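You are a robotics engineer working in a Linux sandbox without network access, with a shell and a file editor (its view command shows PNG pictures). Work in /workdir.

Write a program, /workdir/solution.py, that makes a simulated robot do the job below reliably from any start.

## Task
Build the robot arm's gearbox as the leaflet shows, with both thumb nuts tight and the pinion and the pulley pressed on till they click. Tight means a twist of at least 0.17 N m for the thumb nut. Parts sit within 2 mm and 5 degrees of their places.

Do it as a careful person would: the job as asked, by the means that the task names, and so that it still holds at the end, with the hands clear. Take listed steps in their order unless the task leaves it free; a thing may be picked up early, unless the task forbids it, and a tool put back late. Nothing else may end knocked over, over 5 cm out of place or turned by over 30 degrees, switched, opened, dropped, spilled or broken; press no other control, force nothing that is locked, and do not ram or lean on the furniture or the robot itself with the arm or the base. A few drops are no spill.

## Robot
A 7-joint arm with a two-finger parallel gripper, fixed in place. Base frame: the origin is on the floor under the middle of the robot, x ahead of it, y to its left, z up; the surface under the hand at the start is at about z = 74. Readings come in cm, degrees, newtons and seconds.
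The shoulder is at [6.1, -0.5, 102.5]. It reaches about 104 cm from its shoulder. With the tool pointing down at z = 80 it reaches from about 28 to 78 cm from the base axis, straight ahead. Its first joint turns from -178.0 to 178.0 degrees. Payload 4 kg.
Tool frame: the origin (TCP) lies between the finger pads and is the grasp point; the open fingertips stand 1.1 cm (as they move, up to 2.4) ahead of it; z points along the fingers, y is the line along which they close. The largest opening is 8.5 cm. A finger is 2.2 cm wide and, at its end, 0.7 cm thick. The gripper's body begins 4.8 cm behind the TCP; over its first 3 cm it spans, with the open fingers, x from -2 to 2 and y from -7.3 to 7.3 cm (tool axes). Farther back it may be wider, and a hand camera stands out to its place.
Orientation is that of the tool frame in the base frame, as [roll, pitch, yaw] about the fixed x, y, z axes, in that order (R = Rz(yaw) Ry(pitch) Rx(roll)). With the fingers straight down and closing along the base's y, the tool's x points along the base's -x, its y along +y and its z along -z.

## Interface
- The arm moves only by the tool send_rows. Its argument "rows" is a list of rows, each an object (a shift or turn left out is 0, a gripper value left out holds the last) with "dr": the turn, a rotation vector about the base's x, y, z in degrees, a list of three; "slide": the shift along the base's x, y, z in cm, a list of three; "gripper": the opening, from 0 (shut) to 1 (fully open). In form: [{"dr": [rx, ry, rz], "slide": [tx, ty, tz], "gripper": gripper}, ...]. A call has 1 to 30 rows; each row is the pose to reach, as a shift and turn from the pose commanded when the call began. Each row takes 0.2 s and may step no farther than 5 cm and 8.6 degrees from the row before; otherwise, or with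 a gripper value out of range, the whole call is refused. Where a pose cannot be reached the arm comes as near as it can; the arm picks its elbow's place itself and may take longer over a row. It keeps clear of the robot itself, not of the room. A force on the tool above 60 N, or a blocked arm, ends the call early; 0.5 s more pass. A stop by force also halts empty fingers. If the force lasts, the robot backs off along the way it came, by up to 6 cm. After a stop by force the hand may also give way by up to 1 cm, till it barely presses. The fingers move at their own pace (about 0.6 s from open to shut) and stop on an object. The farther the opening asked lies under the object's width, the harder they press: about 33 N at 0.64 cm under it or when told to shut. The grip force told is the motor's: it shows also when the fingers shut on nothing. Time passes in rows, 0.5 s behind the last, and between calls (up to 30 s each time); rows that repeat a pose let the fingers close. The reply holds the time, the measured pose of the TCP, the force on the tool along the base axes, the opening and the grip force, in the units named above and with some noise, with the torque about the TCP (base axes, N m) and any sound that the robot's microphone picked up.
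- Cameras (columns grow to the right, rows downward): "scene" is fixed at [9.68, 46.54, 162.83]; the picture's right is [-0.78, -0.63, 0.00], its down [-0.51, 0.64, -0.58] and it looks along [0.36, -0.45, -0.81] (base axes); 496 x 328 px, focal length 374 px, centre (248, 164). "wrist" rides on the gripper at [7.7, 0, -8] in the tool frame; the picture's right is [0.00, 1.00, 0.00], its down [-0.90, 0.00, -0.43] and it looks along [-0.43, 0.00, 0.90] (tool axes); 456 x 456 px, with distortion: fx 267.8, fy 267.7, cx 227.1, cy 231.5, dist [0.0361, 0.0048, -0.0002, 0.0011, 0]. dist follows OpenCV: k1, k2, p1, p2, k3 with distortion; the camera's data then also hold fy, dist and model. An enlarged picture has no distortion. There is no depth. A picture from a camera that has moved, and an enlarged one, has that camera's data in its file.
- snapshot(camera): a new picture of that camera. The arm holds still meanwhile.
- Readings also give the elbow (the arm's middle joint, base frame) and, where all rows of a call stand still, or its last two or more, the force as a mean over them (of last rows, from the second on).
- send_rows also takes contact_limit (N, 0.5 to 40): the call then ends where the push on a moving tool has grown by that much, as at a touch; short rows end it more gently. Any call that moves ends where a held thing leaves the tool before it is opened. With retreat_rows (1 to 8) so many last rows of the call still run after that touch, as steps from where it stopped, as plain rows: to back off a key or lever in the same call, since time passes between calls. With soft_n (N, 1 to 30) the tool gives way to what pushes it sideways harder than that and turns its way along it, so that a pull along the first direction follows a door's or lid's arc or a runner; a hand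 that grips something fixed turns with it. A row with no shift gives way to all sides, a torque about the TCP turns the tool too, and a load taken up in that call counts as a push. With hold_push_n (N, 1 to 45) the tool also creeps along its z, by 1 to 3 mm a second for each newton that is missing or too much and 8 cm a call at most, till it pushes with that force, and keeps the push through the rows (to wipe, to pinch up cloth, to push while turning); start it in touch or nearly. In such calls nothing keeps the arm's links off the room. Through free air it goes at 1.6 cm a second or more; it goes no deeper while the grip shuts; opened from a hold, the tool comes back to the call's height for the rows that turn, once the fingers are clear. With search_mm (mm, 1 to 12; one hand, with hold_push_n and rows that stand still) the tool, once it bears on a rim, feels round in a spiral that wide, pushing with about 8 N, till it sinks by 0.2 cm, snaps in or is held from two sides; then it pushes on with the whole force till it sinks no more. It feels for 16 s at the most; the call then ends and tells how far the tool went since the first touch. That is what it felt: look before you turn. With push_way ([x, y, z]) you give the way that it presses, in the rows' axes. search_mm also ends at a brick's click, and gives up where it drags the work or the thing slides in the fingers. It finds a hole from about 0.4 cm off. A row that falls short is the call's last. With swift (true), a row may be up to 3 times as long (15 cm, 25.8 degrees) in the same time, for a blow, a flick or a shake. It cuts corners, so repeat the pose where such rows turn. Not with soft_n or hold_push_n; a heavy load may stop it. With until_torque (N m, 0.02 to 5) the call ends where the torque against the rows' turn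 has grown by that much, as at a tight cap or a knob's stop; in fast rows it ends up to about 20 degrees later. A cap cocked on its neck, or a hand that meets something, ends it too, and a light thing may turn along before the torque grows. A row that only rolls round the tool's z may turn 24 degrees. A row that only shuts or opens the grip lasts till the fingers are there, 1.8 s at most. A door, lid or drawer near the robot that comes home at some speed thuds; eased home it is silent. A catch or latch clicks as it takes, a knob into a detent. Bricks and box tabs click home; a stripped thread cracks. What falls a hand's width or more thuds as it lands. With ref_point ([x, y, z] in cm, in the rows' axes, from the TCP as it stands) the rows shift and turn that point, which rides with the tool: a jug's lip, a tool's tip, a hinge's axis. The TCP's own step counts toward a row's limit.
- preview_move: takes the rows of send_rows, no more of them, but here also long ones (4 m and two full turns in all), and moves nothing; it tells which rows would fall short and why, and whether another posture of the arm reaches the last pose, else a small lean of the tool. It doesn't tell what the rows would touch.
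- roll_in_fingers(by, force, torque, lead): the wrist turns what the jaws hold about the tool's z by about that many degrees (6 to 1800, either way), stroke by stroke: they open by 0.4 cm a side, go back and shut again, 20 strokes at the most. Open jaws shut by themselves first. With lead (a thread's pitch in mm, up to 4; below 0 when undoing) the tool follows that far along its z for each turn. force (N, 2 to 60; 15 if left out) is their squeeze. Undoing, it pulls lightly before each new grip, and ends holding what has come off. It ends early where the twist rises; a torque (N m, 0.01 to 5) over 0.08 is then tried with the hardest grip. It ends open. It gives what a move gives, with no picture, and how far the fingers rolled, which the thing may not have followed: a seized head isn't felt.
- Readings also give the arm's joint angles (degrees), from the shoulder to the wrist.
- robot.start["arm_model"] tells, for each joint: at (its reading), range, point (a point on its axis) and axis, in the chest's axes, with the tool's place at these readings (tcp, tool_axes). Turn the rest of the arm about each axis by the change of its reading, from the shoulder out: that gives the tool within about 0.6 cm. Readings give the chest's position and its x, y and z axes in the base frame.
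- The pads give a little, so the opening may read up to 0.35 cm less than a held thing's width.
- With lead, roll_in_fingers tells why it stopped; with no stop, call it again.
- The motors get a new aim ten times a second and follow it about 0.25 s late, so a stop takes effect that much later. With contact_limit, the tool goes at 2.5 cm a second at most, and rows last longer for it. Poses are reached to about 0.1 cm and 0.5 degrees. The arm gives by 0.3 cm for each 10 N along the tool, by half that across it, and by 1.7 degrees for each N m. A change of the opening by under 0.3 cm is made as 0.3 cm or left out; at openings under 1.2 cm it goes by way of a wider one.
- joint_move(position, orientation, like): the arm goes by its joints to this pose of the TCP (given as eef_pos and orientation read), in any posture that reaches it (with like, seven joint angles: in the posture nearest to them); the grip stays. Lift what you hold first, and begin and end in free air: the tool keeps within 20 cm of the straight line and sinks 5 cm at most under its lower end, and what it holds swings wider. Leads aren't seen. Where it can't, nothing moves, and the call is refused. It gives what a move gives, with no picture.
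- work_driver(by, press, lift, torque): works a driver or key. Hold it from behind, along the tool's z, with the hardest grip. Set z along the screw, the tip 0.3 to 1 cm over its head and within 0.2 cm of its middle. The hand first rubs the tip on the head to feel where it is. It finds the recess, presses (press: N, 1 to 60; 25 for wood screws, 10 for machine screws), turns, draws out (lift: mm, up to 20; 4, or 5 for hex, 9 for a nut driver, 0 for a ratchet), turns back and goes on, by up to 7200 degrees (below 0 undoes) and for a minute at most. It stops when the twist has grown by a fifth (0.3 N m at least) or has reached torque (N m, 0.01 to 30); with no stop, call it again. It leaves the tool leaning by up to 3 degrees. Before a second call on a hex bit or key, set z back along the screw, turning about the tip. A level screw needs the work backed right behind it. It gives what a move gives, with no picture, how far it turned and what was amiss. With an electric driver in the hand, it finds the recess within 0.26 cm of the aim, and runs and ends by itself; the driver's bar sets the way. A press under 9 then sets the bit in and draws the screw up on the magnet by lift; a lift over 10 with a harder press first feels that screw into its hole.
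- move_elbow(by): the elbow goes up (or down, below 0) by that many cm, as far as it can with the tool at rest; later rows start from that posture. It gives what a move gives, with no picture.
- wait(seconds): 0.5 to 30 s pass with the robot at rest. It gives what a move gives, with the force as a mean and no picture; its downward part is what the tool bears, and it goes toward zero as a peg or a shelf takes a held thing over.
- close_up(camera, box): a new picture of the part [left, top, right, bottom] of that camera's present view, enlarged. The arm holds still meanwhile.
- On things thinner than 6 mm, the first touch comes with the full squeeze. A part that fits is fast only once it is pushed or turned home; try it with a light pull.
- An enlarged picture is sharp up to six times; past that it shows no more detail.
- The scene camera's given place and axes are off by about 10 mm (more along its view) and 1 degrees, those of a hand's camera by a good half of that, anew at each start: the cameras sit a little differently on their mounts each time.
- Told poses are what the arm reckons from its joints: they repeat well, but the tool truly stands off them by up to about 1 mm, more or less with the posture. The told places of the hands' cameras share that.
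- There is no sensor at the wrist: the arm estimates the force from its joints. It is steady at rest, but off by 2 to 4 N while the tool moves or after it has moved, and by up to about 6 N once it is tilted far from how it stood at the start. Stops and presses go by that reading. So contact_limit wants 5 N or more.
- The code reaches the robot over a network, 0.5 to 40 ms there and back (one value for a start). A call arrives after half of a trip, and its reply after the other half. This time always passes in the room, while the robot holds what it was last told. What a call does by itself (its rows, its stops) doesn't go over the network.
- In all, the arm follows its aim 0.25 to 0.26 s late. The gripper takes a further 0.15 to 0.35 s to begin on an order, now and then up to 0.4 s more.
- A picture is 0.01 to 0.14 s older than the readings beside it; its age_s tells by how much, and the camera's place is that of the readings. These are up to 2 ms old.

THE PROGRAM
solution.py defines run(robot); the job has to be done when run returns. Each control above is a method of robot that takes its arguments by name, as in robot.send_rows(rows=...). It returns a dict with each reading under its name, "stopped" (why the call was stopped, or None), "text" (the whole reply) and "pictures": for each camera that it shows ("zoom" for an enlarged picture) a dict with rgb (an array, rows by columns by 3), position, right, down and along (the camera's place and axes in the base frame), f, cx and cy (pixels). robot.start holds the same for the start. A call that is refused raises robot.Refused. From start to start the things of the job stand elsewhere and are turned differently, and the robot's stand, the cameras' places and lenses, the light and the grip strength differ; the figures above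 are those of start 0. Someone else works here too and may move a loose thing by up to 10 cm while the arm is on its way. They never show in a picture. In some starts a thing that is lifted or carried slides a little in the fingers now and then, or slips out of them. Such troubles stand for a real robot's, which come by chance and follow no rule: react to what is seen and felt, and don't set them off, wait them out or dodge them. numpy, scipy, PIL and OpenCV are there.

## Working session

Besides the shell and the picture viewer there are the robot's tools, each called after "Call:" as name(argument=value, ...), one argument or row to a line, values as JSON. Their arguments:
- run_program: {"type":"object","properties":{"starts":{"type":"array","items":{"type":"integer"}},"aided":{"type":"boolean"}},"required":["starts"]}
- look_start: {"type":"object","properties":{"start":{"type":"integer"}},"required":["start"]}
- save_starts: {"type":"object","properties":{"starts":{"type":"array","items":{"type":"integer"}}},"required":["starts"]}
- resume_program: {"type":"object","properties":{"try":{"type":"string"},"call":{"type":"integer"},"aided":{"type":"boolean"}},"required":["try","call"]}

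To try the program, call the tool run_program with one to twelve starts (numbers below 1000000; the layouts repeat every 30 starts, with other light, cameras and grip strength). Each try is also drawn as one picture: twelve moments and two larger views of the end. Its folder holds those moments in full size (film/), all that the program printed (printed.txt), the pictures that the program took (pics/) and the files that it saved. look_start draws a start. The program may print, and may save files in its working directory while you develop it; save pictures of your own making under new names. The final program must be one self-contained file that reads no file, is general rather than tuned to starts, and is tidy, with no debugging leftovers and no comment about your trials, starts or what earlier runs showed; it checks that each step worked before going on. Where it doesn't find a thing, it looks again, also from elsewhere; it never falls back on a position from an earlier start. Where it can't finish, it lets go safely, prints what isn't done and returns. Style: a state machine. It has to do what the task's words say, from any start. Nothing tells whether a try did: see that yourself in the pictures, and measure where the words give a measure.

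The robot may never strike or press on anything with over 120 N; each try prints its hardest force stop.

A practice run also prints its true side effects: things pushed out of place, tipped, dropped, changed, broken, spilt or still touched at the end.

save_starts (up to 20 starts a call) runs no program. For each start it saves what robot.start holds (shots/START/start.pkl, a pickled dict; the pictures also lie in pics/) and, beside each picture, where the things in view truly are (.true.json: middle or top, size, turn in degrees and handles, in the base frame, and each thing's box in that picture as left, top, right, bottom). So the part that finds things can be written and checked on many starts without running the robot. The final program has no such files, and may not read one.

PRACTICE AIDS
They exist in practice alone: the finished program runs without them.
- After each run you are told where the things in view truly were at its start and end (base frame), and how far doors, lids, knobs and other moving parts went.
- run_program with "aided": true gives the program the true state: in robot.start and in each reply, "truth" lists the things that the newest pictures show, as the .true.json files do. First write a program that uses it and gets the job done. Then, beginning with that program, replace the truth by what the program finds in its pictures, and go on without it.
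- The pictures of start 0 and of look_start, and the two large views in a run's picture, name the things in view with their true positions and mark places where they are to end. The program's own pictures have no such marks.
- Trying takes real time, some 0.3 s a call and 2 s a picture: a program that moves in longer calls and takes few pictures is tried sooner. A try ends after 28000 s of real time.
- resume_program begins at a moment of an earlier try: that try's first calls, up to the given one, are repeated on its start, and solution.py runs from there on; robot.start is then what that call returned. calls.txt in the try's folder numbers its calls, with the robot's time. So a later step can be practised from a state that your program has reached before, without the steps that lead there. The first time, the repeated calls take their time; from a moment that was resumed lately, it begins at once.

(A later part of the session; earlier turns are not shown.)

```bash
cd /workdir/dev; cat p2_shapes.py p3_vision.py
```

```text
# ---------------------------------------------------------------- shapes

class Shape:
    """A body in its own axes (z up from its foot): its solid, and the edges a picture shows."""

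    SPACING = 0.09
    SKIN = 0.03
    MARCH = np.r_[0.1, 0.2, 0.32, 0.46, np.arange(0.62, 20.0, 0.25)]

    def __init__(self):
        self.drums, self.slabs, self.bores, self.lines = [], [], [], []
        self.last_eye, self.last_edges = np.full(3, np.inf), None

    def line(self, start, end, weight=1.0, spacing=SPACING):
        span = np.subtract(end, start, dtype=float)
        count = max(2, round(np.linalg.norm(span) / spacing))
        points = start + span * ((np.arange(count) + 0.5) / count)[:, None]
        return np.column_stack([points, np.tile(unit(span), (count, 1)), np.full(count, weight)])

    def ring(self, radius, z, x=0.0, weight=1.0):
        angle = np.linspace(0, 2 * np.pi, max(24, round(2 * np.pi * radius / self.SPACING)), endpoint=False)
        c, s, one = np.cos(angle), np.sin(angle), np.ones_like(angle)
        self.lines.append(np.column_stack([x + radius * c, radius * s, z * one, -s, c, 0 * one, weight * one]))
        return self

    def drum(self, radius, low, high, x=0.0, bevels=(0.0, 0.0)):
        """An upright cylinder, with the bevels of its lower and upper rim."""
        self.drums.append((x, radius, low, high, bevels, True))
        for z, bevel, inward in ((low, bevels[0], 1), (high, bevels[1], -1)):
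            self.ring(radius - bevel, z, x)
            if bevel:
                self.ring(radius, z + inward * bevel, x, 0.6)
        return self

    def bore(self, radius, low, high, x=0.0, bevel=0.0):
        self.bores.append((x, radius, low, high, bevel))
        for z, inward in ((low, 1), (high, -1)):
            self.ring(radius, z + inward * bevel, x)
            if bevel:
                self.ring(radius + bevel, z, x, 0.4)
        return self

    def gear(self, teeth, root, tip, low, high):
        self.drums.append((0.0, (root + tip) / 2 - 0.1, low, high, (0.0, 0.0), False))
        for k in range(teeth):
            spin = turn([0, 0, 360 * k / teeth])
            for z, inward in ((low, 1), (high, -1)):
                for side in (-1, 1):
                    flank = [root, side * 0.12, z + inward * 0.04], [tip, side * 0.03, z + inward * 0.04]
                    self.lines.append(self.line(spin @ flank[0], spin @ flank[1], 0.7))
                gap = turn([0, 0, 180 / teeth]) @ spin
                self.lines.append(self.line(gap @ [root, -0.08, z], gap @ [root, 0.08, z], 0.7))
        return self

    def slab(self, low, high):
        """A box between two corners."""
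        self.slabs.append((np.array(low, float), np.array(high, float)))
        corners = [(low[0], low[1]), (high[0], low[1]), (high[0], high[1]), (low[0], high[1])]
        for z in (low[2], high[2]):
            for k in range(4):
                self.lines.append(self.line((*corners[k - 1], z), (*corners[k], z), 1.0, 0.2))
        return self

    def contains(self, points):
        x, y, z = np.moveaxis(points, -1, 0)
        inside = np.zeros(x.shape, bool)
        for at, radius, low, high, bevels, _ in self.drums:
            room = radius - np.maximum(np.maximum(bevels[0] - (z - low), bevels[1] - (high - z)), 0)
            inside |= (np.hypot(x - at, y) < room - self.SKIN) & (z > low + self.SKIN) & (z < high - self.SKIN)
        for low, high in self.slabs:
            inside |= ((points > low + self.SKIN) & (points < high - self.SKIN)).all(-1)
        for at, radius, low, high, bevel in self.bores:
            room = radius + np.maximum(bevel - np.minimum(z - low, high - z), 0)
            inside &= ~((np.hypot(x - at, y) < room + self.SKIN) & (z > low - self.SKIN) & (z < high + self.SKIN))
        return inside

    @cached_property
    def ball(self):
        """The middle and the radius of a ball that holds the shape."""
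        points = np.vstack(list(self.hulls()) or [np.zeros(3)])
        middle = (points.min(0) + points.max(0)) / 2
        return middle, np.linalg.norm(points - middle, axis=1).max() + 0.05

    @cached_property
    def boxes(self):
        """The low and the high corners of a box round each convex piece."""
        return np.array([(points.min(0), points.max(0)) for points in self.hulls()]).transpose(1, 0, 2)

    def hides(self, points, eye):
        rays, (middle, radius) = unit(eye - points), self.ball
        nearest = ((middle - points) * rays).sum(1)
        hidden = np.linalg.norm(points + nearest[:, None] * rays - middle, axis=1) < radius
        steps = np.maximum(nearest[hidden] - radius, 0)[:, None] + self.MARCH[self.MARCH < 2 * radius]
        hidden[hidden] = self.contains(points[hidden, None] + steps[..., None] * rays[hidden, None]).any(1)
        return hidden

    def edges(self, eye):
        """Rows of point, tangent and weight for the edges that can be seen from eye."""
        if np.linalg.norm(eye - self.last_eye) > 0.25:
            self.last_eye, self.last_edges = eye, self.trace(eye)
        return self.last_edges

    def trace(self, eye):
        lines = list(self.lines)
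        for x, radius, low, high, bevels, smooth in self.drums:
            if smooth and high - low > 0.5 and apart(eye, (x, 0)) > 0.12 * abs(eye[2]) + radius:
                way = bearing_of(eye - [x, 0, 0])
                spread = math.degrees(math.acos(radius / apart(eye, (x, 0))))
                spacing = self.SPACING / (apart(eye, (x, 0)) / np.linalg.norm(eye - [x, 0, high]))
                for side in (-1, 1):
                    foot = [x, 0, 0] + radius * heading(way + side * spread)
                    lines.append(self.line(at_height(foot, low + bevels[0]),
                                           at_height(foot, high - bevels[1]), 1.0, spacing))
        lines = np.vstack(lines)
        return lines[~self.hides(lines[:, :3], eye)]

    @cached_property
    def cloud(self):
        """Points all over the outside."""
        points = []
        for x, radius, low, high, _, smooth in self.drums:
            rim = np.array([heading(a) for a in range(0, 360, 15 if radius > 1.2 else 45)])
            points += [[x, 0, z] + (radius if smooth else radius + 0.3) * share * rim
                       for z in np.linspace(low, high, math.ceil(high - low) + 1) for share in (0.5, 1.0)]
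        for low, high in self.slabs:
            grid = np.meshgrid(*[np.linspace(a, b, math.ceil((b - a) / 0.7) + 1) for a, b in zip(low, high)])
            points.append(np.column_stack([axis.ravel() for axis in grid]))
        return np.vstack(points)

    def hulls(self):
        """The corner points of each convex piece."""
        rim = np.array([heading(a) for a in range(0, 360, 20)])
        for x, radius, low, high, _, smooth in self.drums:
            yield np.vstack([[x, 0, z] + (radius if smooth else radius + 0.3) * rim for z in (low, high)])
        for low, high in self.slabs:
            yield np.array([[x, y, z] for x in (low[0], high[0]) for y in (low[1], high[1])
                            for z in (low[2], high[2])])


class Assembly(Shape):
    """Several things as one shape."""

    def __init__(self, members):
        super().__init__()
        self.members = list(members)

    def hides(self, points, eye):
        return np.any([thing.shape.hides(thing.local(points), thing.local(eye)) for thing in self.members], 0)

    def trace(self, eye):
        return np.vstack([np.column_stack(thing.edges(eye, [other for other in self.members if other is not thing]))
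                          for thing in self.members])

    def hulls(self):
        return [points for thing in self.members for points in thing.hulls()]

    @cached_property
    def cloud(self):
        return np.vstack([thing.world(thing.shape.cloud) for thing in self.members])


@dataclass(eq=False)
class Thing:
    """A shape at a place."""
    kind: str
    position: np.ndarray
    axes: np.ndarray = field(default_factory=lambda: np.eye(3))
    score: float = 0.0
    shape: Shape = None

    def __post_init__(self):
        self.position = np.array(self.position, float)
        self.shape = self.shape or SHAPES[self.kind]

    def world(self, points):
        return np.asarray(points, float) @ self.axes.T + self.position

    def local(self, points):
        return (np.asarray(points, float) - self.position) @ self.axes

    def moved(self, shift=(0, 0, 0), twist=(0, 0, 0), pivot=None):
        spin = turn(twist)
        pivot = self.position if pivot is None else pivot
        return Thing(self.kind, pivot + spin @ (self.position - pivot) + shift, spin @ self.axes,
                     self.score, self.shape)

    def relative_to(self, other):
        return Thing(self.kind, other.local(self.position), other.axes.T @ self.axes, self.score, self.shape)

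    def carried_by(self, other):
        """The inverse of relative_to."""
        return Thing(self.kind, other.world(self.position), other.axes @ self.axes, self.score, self.shape)

    def edges(self, eye, screens=()):
        """Points, tangents and weights of the edges seen from eye, past the screening things."""
        lines = self.shape.edges(self.local(eye))
        points = self.world(lines[:, :3])
        seen = np.ones(len(points), bool)
        for screen in screens:
            seen &= ~screen.shape.hides(screen.local(points), screen.local(eye))
        return points[seen], lines[seen, 3:6] @ self.axes.T, lines[seen, 6]

    def hulls(self):
        return [self.world(points) for points in self.shape.hulls()]

    @property
    def yaw(self):
        return bearing_of(self.axes[:, 0])

    @property
    def tilt(self):
        return math.degrees(math.acos(np.clip(self.axes[2, 2], -1, 1)))

    @property
    def middle(self):
        return self.world(self.shape.ball[0])


# Places along the frame, and heights over its foot.
MOTOR, AXLES, STUDS = -5.6, (-2.2, 1.2, 4.6), (-9.2, 9.2)
PLATE, BOSS, MOTOR_TOP, STUD_TOP = 6.2, 6.3, 7.6, 12.1
AXLE_FOOT, AXLE_TOP = 5.0, 10.8
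RACK_SLOTS, RACK_FLOOR = (-4.4, 0.0, 4.4), 0.4


def frame_shape():
    shape = Shape().slab((-10.4, -3.2, 5.2), (10.4, 3.2, PLATE))
    shape.slabs.append((np.array([-10.8, -4.0, 0.0]), np.array([10.8, 4.0, 0.4])))
    shape.ring(0.85, PLATE + 0.05, MOTOR).drum(0.25, BOSS, MOTOR_TOP, MOTOR, (0, 0.07))
    for x in AXLES:
        shape.ring(0.85, BOSS, x, 0.5).ring(0.5, BOSS, x, 0.7).ring(0.41, PLATE, x, 2.0)
    for x in STUDS:
        shape.drum(0.3, PLATE, STUD_TOP, x, (0, 0.1))
    return shape


def bridge_shape():
    shape = Shape().slab((-10.4, -2.4, 0), (10.4, 2.4, 1.0))
    for x in AXLES[:2]:
        shape.bore(0.43, 0, 1.0, x, 0.09)
    for x in STUDS:
        shape.bore(0.34, 0, 1.0, x, 0.09)
    shape.bores.append((AXLES[2], 1.77, 0.5, 1.2, 0.0))
    return shape.bore(1.09, 0, 0.5, AXLES[2]).ring(1.77, 0.9, AXLES[2]).ring(1.87, 1.0, AXLES[2], 0.6)


def rack_shape():
    shape = Shape().slab((-6.2, -1.5, 0.3), (6.2, 1.5, 1.8)).slab((-6.2, -2.1, 0), (6.2, 2.1, 0.3))
    for x in RACK_SLOTS:
        shape.bore(0.44, RACK_FLOOR, 1.8, x)
    return shape


def bearing_shape():
    shape = Shape().drum(1.75, 0, 1.0, bevels=(0.06, 0.06)).bore(0.85, 0, 1.0, bevel=0.065)
    for z in (0.0, 1.0):
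        shape.ring(1.49, z, weight=2.0).ring(1.11, z, weight=2.0)
    return shape


def pulley_shape():
    shape = Shape().drum(1.7, 0, 0.15).drum(1.7, 1.27, 1.4)
    shape.drums.append((0.0, 1.48, 0.1, 1.3, (0.0, 0.0), True))
    return shape.ring(0.66, 0.0)


SHAPES = {
    "frame": frame_shape(),
    "bridge": bridge_shape(),
    "hole": Shape().ring(0.41, -0.1).ring(0.5, 0.0, weight=0.5).ring(0.85, 0.0, weight=0.3),
    "shaft": Shape().drum(0.25, BOSS - MOTOR_TOP, 0, bevels=(0, 0.07)),
    "stud": Shape().drum(0.3, -1.2, 0, bevels=(0, 0.1)),
    "rack": rack_shape(),
    "leaflet": Shape().slab((-22, -0.4, 0), (22, 0.4, 31)),
    "pinion": Shape().gear(10, 0.76, 1.16, 0, 1.4).bore(0.25, 0, 1.4, bevel=0.09),
    "axle": Shape().drum(0.4, 0, 5.8, bevels=(0.12, 0.12)).ring(0.28, 0, weight=2.0).ring(0.28, 5.8, weight=2.0),
    "double gear": Shape().gear(24, 2.16, 2.55, 0, 1.0).gear(10, 0.76, 1.16, 0.9, 2.3).bore(0.42, 0, 2.3, bevel=0.08),
    "output gear": Shape().gear(24, 2.16, 2.55, 0, 1.0).drum(0.82, 1.0, 2.7, bevels=(0, 0.07))
                          .drum(0.64, 2.7, 4.0, bevels=(0, 0.12)).ring(0.42, 0.0),
    "short spacer": Shape().drum(0.7, 0, 1.2).bore(0.42, 0, 1.2, bevel=0.08),
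    "long spacer": Shape().drum(0.7, 0, 2.4).bore(0.42, 0, 2.4, bevel=0.08),
    "pillar": Shape().drum(0.85, 0, 3.7).bore(0.335, 0, 3.7, bevel=0.1),
    "thumb nut": Shape().drum(1.08, 0.5, 1.4).drum(0.65, 0, 0.5).bore(0.32, 0, 1.4).ring(0.32, 1.4),
    "bearing": bearing_shape(),
    "pulley": pulley_shape(),
}
HEIGHTS = {kind: shape.cloud[:, 2].max() for kind, shape in SHAPES.items() if kind != "hole"}
RADII = {kind: np.hypot(*SHAPES[kind].cloud[:, :2].T).max() for kind in HEIGHTS}
TOOTH_PITCH = {"pinion": 36.0, "double gear": 15.0, "output gear": 15.0}


def finger_shape(opening):
    shape, tip = Shape(), tip_reach(opening)
    for side in (-1, 1):
        ys = sorted([side * (opening / 2 - 0.04), side * (opening / 2 + 1.4)])
        shape.slab((-1.25, ys[0], tip - 5.0), (1.25, ys[1], tip + 0.12))
    return shape


def hand_body(opening):
    """Boxes round the fingers, their links, the body, the cameras and the wrist, in tool axes."""
    shape, tip, half = Shape(), tip_reach(opening), opening / 2
    knuckle = 6.0 + 0.16 * opening
    for wide, inner, outer, back, front in (
            (1.1, half, half + 0.75, tip - 3.8, tip),
            (0.9, half + 0.75, half + 1.45, tip - 3.8, tip - 0.5),
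            (1.4, half, half + 2.6, tip - 5.6, tip - 3.7),
            (2.0, max(half - 1, 1.0), (half + 2.6 + knuckle) / 2, -4.8, tip - 5.6),
            (2.0, 0.0, knuckle, -9.0, -4.8)):
        shape.slab((-wide, inner, back), (wide, outer, front)).slab((-wide, -outer, back), (wide, -inner, front))
    shape.slab((3.5, -2.4, -12.0), (11.0, 2.4, -6.6)).slab((-6.0, -2.0, -13.0), (-3.0, 2.0, -8.3))
    shape.slab((-4.2, -4.4, -33.0), (4.2, 4.4, -7.8)).slab((3.5, -4.6, -17.0), (8.6, 4.6, -12.8))
    return Thing("hand", np.zeros(3), shape=shape)


# ---------------------------------------------------------------- pictures

class View:
    """A picture and its camera. mount holds the camera's shift and turn against its told place."""

    def __init__(self, picture, mount):
        self.rgb = np.ascontiguousarray(picture["rgb"], np.uint8)
        self.size = np.array(self.rgb.shape[1::-1])
        self.focal = np.array([picture["f"], picture.get("fy", picture["f"])], float)
        self.centre = np.array([picture["cx"], picture["cy"]], float)
        self.dist = np.array(picture.get("dist", np.zeros(5)), float)
        self.told_eye = np.array(picture["position"], float)
        self.told_axes = Rotation.from_matrix(
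            np.column_stack([picture["right"], picture["down"], picture["along"]])).as_matrix()
        self.tone = cv2.GaussianBlur(np.log(self.rgb.astype(np.float32) + 20), (0, 0), 0.8)
        self.blind = np.zeros(self.rgb.shape[:2], bool)
        self.grains = {}
        self.remount(mount)

    def remount(self, mount):
        self.eye = self.told_eye + self.told_axes @ mount[:3]
        self.axes = self.told_axes @ turn(mount[3:])

    def bend(self, flat):
        x, y = flat[..., 0], flat[..., 1]
        k1, k2, p1, p2, k3 = self.dist
        r2 = np.minimum(x * x + y * y, 3.0)
        gain = 1 + r2 * (k1 + r2 * (k2 + r2 * k3))
        return np.stack([x * gain + 2 * p1 * x * y + p2 * (r2 + 2 * x * x),
                         y * gain + p1 * (r2 + 2 * y * y) + 2 * p2 * x * y], -1)

    def project(self, points):
        local = (np.asarray(points, float) - self.eye) @ self.axes
        flat = local[..., :2] / np.maximum(local[..., 2:], 0.5)
        return (self.bend(flat) if self.dist.any() else flat) * self.focal + self.centre

    def rays(self, pixels):
        flat = seen = (np.asarray(pixels, float) - self.centre) / self.focal
        for _ in range(6 if self.dist.any() else 0):
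            flat = flat + seen - self.bend(flat)
        return unit(np.concatenate([flat, np.ones_like(flat[..., :1])], -1) @ self.axes.T)

    def meet(self, pixels, point, normal=UP):
        """Where the pixels' rays meet a plane."""
        rays = self.rays(pixels)
        return self.eye + rays * (((point - self.eye) @ normal) / (rays @ normal))[..., None]

    def shows(self, pixels, border=2):
        return ((pixels >= border) & (pixels < self.size - 1 - border)).all(-1)

    def clear(self, pixels, things=()):
        """Which pixels show the table's surroundings, and none of the things."""
        blind = self.blind | self.cover(things, 2) if things else self.blind
        column, row = np.moveaxis(np.clip(pixels, 0, self.size - 1).astype(int), -1, 0)
        return self.shows(pixels, 4) & ~blind[row, column]

    def scale(self, point):
        """Pixels per cm at a point."""
        return self.focal[0] / max((point - self.eye) @ self.axes[:, 2], 1.0)

    def sample(self, image, pixels):
        return cv2.remap(image, pixels.astype(np.float32), None, cv2.INTER_LINEAR,
                         borderMode=cv2.BORDER_REPLICATE)

    def outline(self, points, tangents):
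        """The pixels of edge points and the edges' directions there."""
        pixels = self.project(points)
        return pixels, unit(self.project(points + 1e-3 * tangents) - pixels + 1e-12)

    def cover(self, things, margin=0):
        """A mask of what the things cover, widened by some pixels."""
        mask = np.zeros(self.rgb.shape[:2], np.uint8)
        for thing in things:
            for points in thing.hulls():
                pixels = np.clip(self.project(points), -4000, 4000).round().astype(np.int32)
                cv2.fillConvexPoly(mask, cv2.convexHull(pixels), 1)
        return cv2.dilate(mask, disc(margin)) > 0

    def grain(self, shrink):
        if shrink not in self.grains:
            small = cv2.resize(self.tone, None, fx=1 / shrink, fy=1 / shrink, interpolation=cv2.INTER_AREA)
            self.grains[shrink] = edge_grain(small)
        return self.grains[shrink]


def disc(radius):
    size = 2 * int(round(radius)) + 1
    return cv2.getStructuringElement(cv2.MORPH_ELLIPSE, (size, size))


def edge_grain(tone, clear=...):
    """Each pixel's edge direction as a doubled angle, as long as the edge is clear."""
    gx, gy = cv2.Scharr(tone, cv2.CV_32F, 1, 0) / 32, cv2.Scharr(tone, cv2.CV_32F, 0, 1) / 32
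    power = (gx * gx + gy * gy).sum(2)
    floor = max(6 * float(np.median(np.append(power[clear], 0))), 4e-4)
    grain = np.dstack([(gy * gy - gx * gx).sum(2), -2 * (gx * gy).sum(2)]) / (power + floor)[..., None]
    return cv2.GaussianBlur(grain, (0, 0), 0.7)


def stencil(pixels, ways, weights):
    """Edges drawn in the manner of edge_grain, and the drawing's top left pixel."""
    corner = np.floor(pixels.min(0)).astype(int)
    cells = np.round(pixels - corner).astype(int)
    drawing = np.zeros((*(cells.max(0)[::-1] + 1), 2), np.float32)
    doubled = np.column_stack([ways[:, 0] ** 2 - ways[:, 1] ** 2, 2 * ways[:, 0] * ways[:, 1]])
    np.add.at(drawing, (cells[:, 1], cells[:, 0]), doubled * (weights / weights.sum())[:, None])
    return drawing, corner


def match(view, guesses, reach, screens=(), normal=UP):
    """Slides each guess in a plane by up to reach; gives the one whose edges fit the picture best."""
    scale = view.scale(guesses[0].middle)
    shrink, best = max(1, round(scale / 30)), None
    grain, room = view.grain(shrink), max(1, round(reach * scale / shrink))
    for guess in guesses:
        points, tangents, weights = guess.edges(view.eye, screens)
        pixels, ways = view.outline(points, tangents)
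        near = view.shows(pixels, -room * shrink)
        if near.sum() < 12:
            continue
        drawing, corner = stencil((pixels[near] + 0.5) / shrink - 0.5, ways[near], weights[near])
        size = tuple(int(n) + 2 * room for n in drawing.shape[1::-1])
        window = cv2.warpAffine(grain, np.float32([[1, 0, room - corner[0]], [0, 1, room - corner[1]]]),
                                size, flags=cv2.INTER_NEAREST)
        _, score, _, spot = cv2.minMaxLoc(cv2.matchTemplate(window, drawing, cv2.TM_CCORR))
        if best is None or score > best.score:
            anchor = points[near].mean(0)
            pixel = view.project(anchor) + (np.array(spot) - room) * shrink
            best = guess.moved(view.meet(pixel, anchor, normal) - anchor)
            best.score = score
    return best or guesses[0].moved()


def find_edges(view, points, tangents, reach):
    """Looks across each edge for the picture's edge: its pixel, the normal and how clear it is."""
    pixels, ways = view.outline(points, tangents)
    normals = ways[:, ::-1] * [1, -1]
    steps = np.arange(-math.ceil(2 * reach) - 2, math.ceil(2 * reach) + 3) / 2
    across = pixels[:, None] + steps[:, None] * normals[:, None]
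    strips = [view.sample(view.tone, across + k * ways[:, None]) for k in (-1.2, 0.0, 1.2)]
    profile = sum(strips) / 3
    slope = np.linalg.norm(profile[:, 2:] - profile[:, :-2], axis=2)
    askew = np.linalg.norm(strips[2] - strips[0], axis=2)[:, 1:-1] / 2.4
    steps = steps[1:-1]
    peaks = (slope[:, 1:-1] >= slope[:, :-2]) & (slope[:, 1:-1] > slope[:, 2:])
    merit = peaks * np.sqrt(slope[:, 1:-1]) * np.exp(-0.5 * (steps[1:-1] / reach) ** 2)
    rows, k = np.arange(len(pixels)), merit.argmax(1) + 1
    before, top, after = slope[rows, k - 1], slope[rows, k], slope[rows, k + 1]
    offset = steps[k] + np.clip(0.25 * (before - after) / np.minimum(before - 2 * top + after, -1e-9), -0.3, 0.3)
    clear = top ** 2 / (top ** 2 + 6 * askew[rows, k] ** 2 + 0.02 ** 2)
    return pixels + offset[:, None] * normals, normals, clear * peaks.any(1) * view.shows(pixels, 3)


def refine(views, thing, slack, basis=np.eye(3), screens=(), prior=None):
    """Fits a thing to the edges in the views.

    slack tells how far it may plausibly lie from the prior: three shifts and three turns,
    along and about the columns of basis. Zero holds that freedom still.
    """
    slack, prior = np.maximum(np.array(slack, float), 1e-4), prior or thing
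    for reach in (0.07, 0.05, 0.035, 0.03):
        pivot = thing.middle
        off = np.r_[(pivot - prior.middle) @ basis, turn_vector(thing.axes @ prior.axes.T) @ basis]
        rows, gaps, trust, total, agreed = [], [], [], 1e-9, 0.0
        for view in views:
            points, tangents, weights = thing.edges(view.eye, screens)
            if not len(points):
                continue
            scale = view.scale(pivot)
            found, normals, clear = find_edges(view, points, tangents, max(reach * scale, 1.5))
            pixels = view.project(points)
            motions = list(basis.T) + [np.radians(np.cross(axis, points - pivot)) for axis in basis.T]
            unit_gap = max(0.01 * scale, 0.5)
            rows.append(np.column_stack([((view.project(points + 1e-3 * motion) - pixels) * normals).sum(1)
                                         for motion in motions]) * 1e3 / unit_gap)
            gaps.append(((found - pixels) * normals).sum(1) / unit_gap)
            trust.append(weights * clear / 6)
            total += (weights * view.shows(pixels, 3)).sum()
            agreed += (weights * clear * np.exp(-0.5 * (gaps[-1] / 1.6) ** 2)).sum()
        if not rows:
            return thing.moved()
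        rows, gaps, trust, step = np.vstack(rows), np.hstack(gaps), np.hstack(trust), np.zeros(6)
        for width in (3.0, 2.0, 1.3, 1.3):
            weight = trust / (1 + ((gaps - rows @ step) / width) ** 2)
            step = np.linalg.solve((rows.T * weight) @ rows + np.diag(slack ** -2),
                                   (rows.T * weight) @ gaps - off * slack ** -2)
        thing = thing.moved(basis @ step[:3], basis @ step[3:], pivot)
        thing.score = agreed / total
    return thing


ON_TABLE = (1.0, 1.0, 0.03, 0, 0, 10.0)


def spins(thing):
    """The thing, turned through one tooth if it has teeth."""
    pitch = TOOTH_PITCH.get(thing.kind)
    if not pitch:
        return [thing]
    return [thing.moved(twist=thing.axes[:, 2] * angle) for angle in np.arange(0, pitch, pitch / 5)]


def phase_small_teeth(view, thing, screens=()):
    """Turns a double gear by whole large teeth till its small teeth fit too."""
    if thing.kind != "double gear":
        return thing
    return match(view, [thing.moved(twist=thing.axes[:, 2] * 15 * k) for k in range(12)], 0.02, screens)


def locate(view, guess, reach, screens=()):
    """The pose of a thing that rests at the guess's height, within reach of it."""
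    thing = match(view, spins(guess), reach, screens)
    thing = match(view, spins(thing), 0.15, screens)
    thing = refine([view], thing, ON_TABLE, screens=screens)
    return refine([view], phase_small_teeth(view, thing, screens), ON_TABLE, screens=screens)


def find_frame(views):
    """Finds the frame by its row of three dark holes, and tells its ends apart by its outline."""
    best = None
    for view in views:
        light = view.tone.mean(2)
        dark = cv2.morphologyEx(light, cv2.MORPH_BLACKHAT, disc(5))
        peaks = (dark == cv2.dilate(dark, disc(4))) & (dark > 0.25)
        pixels = np.argwhere(peaks)[np.argsort(-dark[peaks])[:150], ::-1].astype(float)
        pixels = pixels[view.rays(pixels)[:, 2] < -0.5] if len(pixels) else pixels
        if len(pixels) < 3:
            continue
        spots = view.meet(pixels, (TABLE + PLATE) * UP)
        for i, j in np.argwhere(np.abs(np.linalg.norm(spots[:, None] - spots, axis=2) - 6.8) < 0.6):
            middle = (spots[i] + spots[j]) / 2
            if np.linalg.norm(spots - middle, axis=1).min() > 0.25:
                continue
            yaw, stretch = bearing_of(spots[j] - spots[i]), 6.8 / apart(spots[i], spots[j])
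            beside = view.project([middle + a * heading(yaw) + b * heading(yaw + 90)
                                   for a in (-3.4, -1.7, 0, 1.7, 3.4) for b in (-1.8, 1.8)])
            if np.ptp(view.sample(light, beside[None])) > 0.6:
                continue
            middle = view.eye + (middle - view.eye) * (1 + stretch) / 2
            guess = Thing("frame", middle - AXLES[1] * heading(yaw) - PLATE * UP, turn([0, 0, yaw]))
            guess = match(view, [guess.moved(twist=UP * a, pivot=middle) for a in (-2, -1, 0, 1, 2)], 0.2)
            for _ in range(3):
                guess = refine([view], guess, (1, 1, 1, 0, 0, 3))
            if best is None or guess.score > best.score:
                best = guess
    return best


def hole_pixels(view, frame, reach):
    """The pixels of the three axle holes' middles, or None."""
    holes = Shape()
    for x in AXLES:
        holes.ring(0.41, PLATE, x).ring(0.5, BOSS, x, 0.3).ring(0.85, BOSS, x, 0.2)
    middle = frame.world([AXLES[1], 0, PLATE])
    row = Thing("frame", frame.position, frame.axes, shape=holes)
    row = match(view, [row.moved((middle - view.eye) * grow, UP * angle, middle)
                       for grow in np.arange(-0.09, 0.091, 0.015) for angle in np.arange(-3, 3.1, 1.0)], reach)
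    pixels = []
    for x in AXLES:
        hole = match(view, [Thing("hole", row.world([x, 0, BOSS]))], 0.12)
        hole = refine([view], hole, (1, 1, 0.1, 0, 0, 0))
        pixels.append(view.project(hole.world([0, 0, PLATE - BOSS])))
        if hole.score < 0.3 or not view.shows(pixels[-1], 0.45 * view.scale(hole.position)):
            return None
    return np.array(pixels)


def solve_mount(sightings, frame, mount):
    """The camera mount and the frame pose that explain the holes in all views, and each view's misfit."""
    holes = np.array([[x, 0, PLATE] for x in AXLES])

    def posed(values):
        return Thing("frame", values[6:9], turn([0, 0, values[9]]))

    def misfit(values):
        gaps = [values[:3] / 40, values[3:6] / 40, [(values[8] - TABLE) * 0.4]]
        for view, pixels in sightings:
            view.remount(values[:6])
            points = posed(values).world(holes)
            gap = (view.project(points) - pixels) / view.scale(points[1])
            gaps += [gap.mean(0), 3 * (gap - gap.mean(0)).ravel()]
        return np.concatenate(gaps)

    fit = least_squares(misfit, np.r_[mount, frame.position, frame.yaw], loss="soft_l1", f_scale=0.04)
    return fit.x[:6], posed(fit.x), np.abs(misfit(fit.x)[7:]).reshape(len(sightings), -1).max(1)
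```

```bash
cd /workdir/dev; cat p4_eyes.py p5_room.py p6_survey.py
```

```text
class Eyes:
    """The wrist camera."""

    def __init__(self, robot, arm):
        self.robot, self.arm = robot, arm
        self.mount = np.zeros(6)
        self.lens = View(robot.start["pictures"]["wrist"], self.mount)
        self.place = (self.lens.told_eye - arm.position) @ arm.axes
        self.tilt = arm.axes.T @ self.lens.told_axes

    def expect(self, position, axes):
        """The camera as it would stand at a pose of the tool."""
        view = copy.copy(self.lens)
        view.told_eye, view.told_axes = position + axes @ self.place, axes @ self.tilt
        view.remount(self.mount)
        return view

    def hand(self, view, opening):
        """The fingers, where they stood for a picture."""
        axes = view.told_axes @ self.tilt.T
        return Thing("fingers", view.told_eye - axes @ self.place, axes, shape=finger_shape(opening))

    def snapshot(self):
        """A whole picture, blind from the fingertips down."""
        view = View(self.robot.snapshot(camera="wrist")["pictures"]["wrist"], self.mount)
        tips = self.hand(view, self.arm.width).world([1.5, 0, tip_reach(self.arm.width)])
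        view.blind[round(view.project(tips)[1]):] = True
        return view

    def zoom(self, point, span):
        """An enlarged picture, span wide at the point."""
        view = self.expect(self.arm.position, self.arm.axes)
        half = np.clip(view.scale(point) * span / 2, view.size.min() / 12, view.size.min() / 2 - 1)
        middle = np.clip(view.project(point), half, view.size - 1 - half)
        reply = self.robot.close_up(camera="wrist", box=np.r_[middle - half, middle + half].tolist())
        return View(reply["pictures"]["zoom"], self.mount)

    def calibrate(self, frame, room):
        """Learns how the camera sits from the frame's holes, seen from all round; gives the frame."""
        sightings, frame = [], frame.moved([0, 0, TABLE - frame.position[2]])
        for way, height, lean, back, aside in (
                (0, 22, 0, 0, 0), (-20, 15, 0, 2, 11), (20, 15, 0, 2, -11), (135, 10, 0, 2, 0),
                (70, 28, 0, -4, 0), (0, 13, 15, 2, 0), (-30, 13, -18, 2, 0), (-60, 10, 0, 2, 0),
                (-135, 14, 0, 1, 0)):
            holes = frame.world([AXLES[1], 0, PLATE])
            yaw = azimuth(holes) + way
            place = holes + height * UP - back * heading(yaw) + aside * heading(yaw + 90)
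            route = room.route(self.arm.station, (place, yaw, lean), FULL_OPENING)
            if not route or not self.arm.swing(route, FULL_OPENING):
                continue
            view = self.zoom(holes, 13.0)
            pixels = hole_pixels(view, frame, 2.5)
            if pixels is not None:
                sightings.append((view, pixels))
        while len(sightings) >= 5:
            mount, fitted, misfits = solve_mount(sightings, frame, self.mount)
            note("mount", mount, fitted.position, fitted.yaw, misfits)  # DBG
            if misfits.max() < 0.15:
                self.mount = mount
                return fitted
            del sightings[misfits.argmax()]
        return None


# ---------------------------------------------------------------- room to move

CARRY_HEIGHT = TABLE + 14.0
JAW_ROOM = 1.4

# How high the fingertips stand over a part's foot, and its width between them.
GRIPS = {
    "pinion": (0.3, 2.27), "axle": (2.8, 0.8), "double gear": (1.25, 2.27), "output gear": (1.3, 1.64),
    "short spacer": (0.3, 1.4), "long spacer": (0.9, 1.4), "pillar": (1.7, 1.7), "bridge": (0.25, 4.8),
    "thumb nut": (0.45, 2.14), "bearing": (0.5, 3.47), "pulley": (0.25, 3.36),
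}


def upright_lean(load):
    """The lean of the hand at which the part in it stands upright."""
    return math.degrees(math.atan2(load.axes[0, 2], -load.axes[2, 2]))


class Room:
    """What is known to stand on the table, and ways for the hand that keep clear of it."""

    def __init__(self):
        self.things = []

    def having(self, *kinds):
        return [thing for thing in self.things if thing.kind in kinds]

    def forget(self, *things):
        self.things = [thing for thing in self.things if thing not in things]

    def obstacles(self, without=()):
        """Rows of point and the berth that it is given."""
        return np.vstack([np.zeros((0, 4))] + [
            np.insert(thing.world(thing.shape.cloud), 3, 0.8 * (thing.kind == "leaflet"), axis=1)
            for thing in self.things if thing not in without])

    @staticmethod
    def clearance(obstacles, bodies, position, axes):
        """How near some bodies, given in tool axes, come to the obstacles, up to 3 cm."""
        points, nearest = (obstacles[:, :3] - position) @ axes, 3.0
        for body in bodies:
            local, (low, high) = body.local(points), body.shape.boxes
            near = ((local > low.min(0) - 4) & (local < high.max(0) + 4)).all(1)
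            if near.any():
                local = local[near, None]
                gaps = np.linalg.norm(np.maximum(np.maximum(low - local, local - high), 0), axis=2).min(1)
                nearest = min(nearest, (gaps - obstacles[near, 3]).min())
        return nearest

    def route(self, start, end, opening, load=None):
        """Stations that lead up, over everything and down to the end, or None. load is in tool axes."""
        if posture(end[0], hand_axes(*end[1:])) is None:
            return None
        bodies, obstacles = [hand_body(opening)] + [load] * (load is not None), self.obstacles()
        corners = np.vstack([points for body in bodies for points in body.hulls()])
        level = CARRY_HEIGHT - min((corners @ hand_axes(0, lean)[2]).min() for lean in (start[2], end[2]))
        gaps = [self.clearance(obstacles, bodies, point, hand_axes(yaw, lean)) for point, yaw, lean in (start, end)]
        margin = min(0.5, min(gaps) - 0.15)
        if gaps[1] < 0.05:
            return None

        def free(*stations):
            return all(self.clearance(obstacles, bodies, *pose) > margin
                       for a, b in zip(stations, stations[1:]) for pose in arc(a, b, 1.0))

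        def exits(station, detours):
            point, yaw, lean = station
            over = within_reach(at_height(point, max(point[2], level)), yaw, lean)
            ways = [[over]]
            for rise, out, aside in detours:
                place = SHOULDER + min(apart(point, SHOULDER), out) * heading(azimuth(point) + aside)
                inside = within_reach(at_height(place, max(point[2], level + rise)), yaw + aside, lean)
                ways += [[over, inside], [inside]]
            return [way for way in ways if free(station, *way)]

        if apart(start[0], end[0]) < 8 and free(start, end):
            return [end]
        for detours in ([], [(0, 58, 0), (0, 50, 0)], list(itertools.product((0, 10), (70, 54, 42), (0, 12, -12)))):
            for out, back in itertools.product(exits(start, detours), exits(end, detours)):
                if free(out[-1], back[-1]):
                    return [*out, *back[::-1], end]
        return None

    def grasps(self, part, suits):
        """The stations at which the fingers can close on a part, the best first."""
        tips, width = GRIPS[part.kind]
        obstacles, bodies, found = self.obstacles([part]), [hand_body(width + JAW_ROOM)], []
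        pitch = {"bridge": 180, "pinion": 36, "double gear": 36}.get(part.kind, 10)
        for lean, yaw in itertools.product((0, 8, 16, 22, 28, 34, 40, 46, -8, -16, -22),
                                           part.yaw + np.arange(0, 360, pitch)):
            axes, side = hand_axes(yaw, lean), math.copysign(1, lean)
            corner = part.world([0, 0, tips]) - side * heading(yaw) * max(1.1 - abs(lean) / 35, 0.45)
            position = corner - axes @ [-side * 1.1, 0, tip_reach(width)]
            if posture(position, axes) is None or posture(position + 3.5 * UP, axes) is None:
                continue
            gap = min(self.clearance(obstacles, bodies, position, axes), 1.5)
            if gap > 0.1:
                cost = abs(lean) / 50 + 0.5 * bool(lean) + abs(wrap(yaw - azimuth(part.position))) / 300
                found.append((cost - gap + 1.5 * (not suits(yaw)), (position, yaw, lean)))
        return [station for _, station in sorted(found, key=lambda entry: entry[0])[:12]]

    def free_stands(self, load, near):
        """Stations at which the held part stands upright on a free place, the best first."""
        lean, obstacles, found = upright_lean(load), self.obstacles(), []
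        hand = hand_body(GRIPS[load.kind][1] + JAW_ROOM)
        ways = (90, -90, 60, -60, 120, -120) if load.kind == "bridge" else (0, 40, -40)
        for around, out, way in itertools.product(range(-40, 61, 4), range(32, 66, 3), ways):
            place, axes = at_height(SHOULDER + out * heading(around), TABLE), hand_axes(around + way, lean)
            position = place - axes @ load.position
            if place[0] < 35 or posture(position, axes) is None or posture(position + 6 * UP, axes) is None:
                continue
            gaps = [self.clearance(obstacles, [body], position, axes) for body in (hand, load)]
            if min(gaps) > 1.0:
                free = min(np.hypot(*(obstacles[:, :2] - place[:2]).T).min() - min(RADII[load.kind], 2.5), 5.0)
                found.append((apart(place, near) / 20 + abs(way - ways[0]) / 400 - free - gaps[1],
                              (position, around + way, lean)))
        return [station for _, station in sorted(found, key=lambda entry: entry[0])[:12]]


# ---------------------------------------------------------------- finding things

def paleness(views, sheet):
    """How much of the sheet's lower part is seen to be paler than wood, less how much is not."""
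    points, votes = sheet.shape.cloud, 0.0
    points = sheet.world(points[(points[:, 1] < 0) & (points[:, 2] < 12)])
    for view in views:
        pixels = view.project(points)
        tones = view.sample(view.tone, pixels[None])[0]
        votes += (np.clip(0.3 - tones[:, 0] + tones[:, 2], -0.1, 0.1) * view.clear(pixels)).sum()
    return votes


def find_leaflets(views):
    """The leaning sheets, from print that two views share."""
    sift, marks, points = cv2.SIFT_create(contrastThreshold=0.03), [], [np.zeros((0, 3))]
    for view in views:
        keys, codes = sift.detectAndCompute(cv2.cvtColor(view.rgb, cv2.COLOR_RGB2GRAY), np.uint8(~view.blind))
        if len(keys) > 2:
            marks.append((view.eye, view.rays([key.pt for key in keys]), codes))
    for (eye, rays, codes), (other_eye, other_rays, other_codes) in itertools.combinations(marks, 2):
        pairs = np.array([(a.queryIdx, a.trainIdx) for a, b in cv2.BFMatcher().knnMatch(codes, other_codes, k=2)
                          if a.distance < 0.85 * b.distance], int).reshape(-1, 2)
        first, second = rays[pairs[:, 0]], other_rays[pairs[:, 1]]
        normals = np.cross(first, second)
        sines = np.linalg.norm(normals, axis=1) + 1e-9
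        depths = (np.cross(other_eye - eye, second) * normals).sum(1) / sines ** 2
        good = (np.abs(normals @ (other_eye - eye)) < 0.3 * sines) & (sines > 0.15) & (depths > 10) & (depths < 90)
        points.append(eye + first[good] * depths[good, None])
    points = np.vstack(points)
    points, sheets = points[(points[:, 2] > TABLE + 1.5) & (points[:, 2] < TABLE + 32)], []
    dice = np.random.default_rng(0)
    while len(points) >= 20:
        trios = points[dice.integers(len(points), size=(1500, 3))]
        normals = unit(np.cross(trios[:, 1] - trios[:, 0], trios[:, 2] - trios[:, 0]) + 1e-9)
        members = np.abs(normals @ points.T - (normals * trios[:, 0]).sum(1)[:, None]) < 0.4
        members &= np.linalg.norm(points - trios[:, :1], axis=2) < 40
        members = members[(members.sum(1) * (np.abs(np.abs(normals[:, 2]) - 0.35) < 0.25)).argmax()]
        if members.sum() < 20:
            break
        middle = points[members].mean(0)
        normal = np.linalg.svd(points[members] - middle, full_matrices=False)[2][2]
        normal *= np.sign(normal[2])
        across = unit(np.cross(UP, normal))
        slope = np.cross(normal, across)
        sheet = Thing("leaflet", middle + slope * (TABLE - middle[2]) / slope[2],
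                      np.column_stack([across, -normal, slope]))
        sheets.append(max((sheet.moved(across * shift) for shift in np.arange(-18, 18, 0.5)),
                          key=lambda guess: paleness(views, guess)))
        note("leaflet", members.sum(), sheets[-1].position, sheets[-1].yaw, sheets[-1].tilt)  # DBG
        points = points[np.abs((points - middle) @ normal) > 2]
    return sheets


def find_flat(views, thing, top, others=()):
    """Finds a large thing anywhere on the table by the edges of its face at the height top."""
    scale, corner = 5.0, np.array([15.0, -65.0, TABLE + top])
    grid = corner + np.mgrid[:450, :750].T @ np.eye(3)[:2] / scale
    total, count = np.zeros((*grid.shape[:2], 2), np.float32), np.zeros(grid.shape[:2], np.float32)
    for view in views:
        pixels = view.project(grid)
        clear = view.clear(pixels, others)
        total += edge_grain(view.sample(view.tone, pixels), clear) * clear[..., None]
        count += clear
    grain = total / np.maximum(count, 1)[..., None]
    lines = thing.shape.edges(np.array([0, 0, 200.0]))
    lines, found = lines[np.abs(lines[:, 2] - top) < 0.55], []
    for yaw in range(0, 360, 3):
        spin = turn(UP * yaw)
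        drawing, origin = stencil((lines[:, :3] @ spin.T)[:, :2] * scale, (lines[:, 3:6] @ spin.T)[:, :2], lines[:, 6])
        _, score, _, spot = cv2.minMaxLoc(cv2.matchTemplate(grain, drawing, cv2.TM_CCORR))
        found.append(Thing(thing.kind, at_height(corner[:2] + (spot - origin) / scale, TABLE), spin, score, thing.shape))
    best = max(found, key=lambda guess: guess.score)
    note(thing.kind, "template", best.score, np.median([f.score for f in found]))  # DBG
    return refine([view for view in views if view.shows(view.project(best.middle))], best, (1, 1, 0, 0, 0, 3))


def find_spots(view, known):
    """Places on the table where something stands out from the wood, and how wide it is."""
    ground = np.log(cv2.medianBlur(view.rgb, 61).astype(np.float32) + 20)
    change = view.tone - ground
    shade = change.mean(2)
    strength = np.hypot(np.linalg.norm(change - shade[..., None], axis=2) / 0.11, shade / 0.42)
    odd = (strength > 1) & ~view.blind & ~view.cover(known, 3)
    odd = cv2.morphologyEx(np.uint8(odd), cv2.MORPH_CLOSE, disc(1))
    count, labels, stats, _ = cv2.connectedComponentsWithStats(odd)
    spots = []
    for k in range(1, count):
        pixels = np.argwhere(labels == k)[:, ::-1]
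        weights = strength[pixels[:, 1], pixels[:, 0]] ** 3
        pixel = weights @ pixels / weights.sum()
        if stats[k, 4] >= 10 and view.rays(pixel)[2] < -0.55:
            point = view.meet(pixel, (TABLE + 1) * UP)
            if 24 < point[0] < 102 and -60 < point[1] < 85:
                spots.append((point, math.sqrt(stats[k, 4]) / view.scale(point), np.cbrt(weights.max())))
    return spots


# Each part's colour (log red over green, log blue over green), and how well its edges fit at best.
LOOKS = {
    "pinion": (1.05, 0.0, 0.45), "double gear": (-0.8, -0.55, 0.4), "output gear": (0.5, -0.95, 0.4),
    "short spacer": (-0.26, 0.34, 0.78), "long spacer": (0.22, -1.1, 0.73), "pillar": (0.06, -0.12, 0.8),
    "thumb nut": (0.21, -0.6, 0.6), "bearing": (0.12, -0.22, 0.8), "pulley": (0.4, 0.7, 0.7),
    "axle": (0.2, -0.25, 0.62),
}


def likeness(view, thing):
    """About 1 where the picture shows the thing's edges and colour, 0 or less where it does not."""
    inside = cv2.erode(np.uint8(view.cover([thing])), disc(0.06 * view.scale(thing.middle))) > 0
    if not inside.any():
        return 0.0
    red, green, blue = np.median(view.tone[inside], 0)
    *colour, best = LOOKS[thing.kind]
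    off = math.hypot(red - green - colour[0], blue - green - colour[1])
    return min(thing.score / best, 1.15) - max(off - 0.15 - 0.2 * math.hypot(*colour), 0) * 2


def identify(view, point):
    """The part that stands near a point of the table, or None."""
    fits = [locate(view, Thing(kind, at_height(point, TABLE)), 1.8) for kind in LOOKS if kind != "axle"]
    merits = [likeness(view, thing) for thing in fits]
    note("identify", point, [(fits[k].kind, round(float(merits[k]), 2)) for k in np.argsort(merits)[:-3:-1]])  # DBG
    return fits[np.argmax(merits)] if max(merits) > 0.62 else None
```

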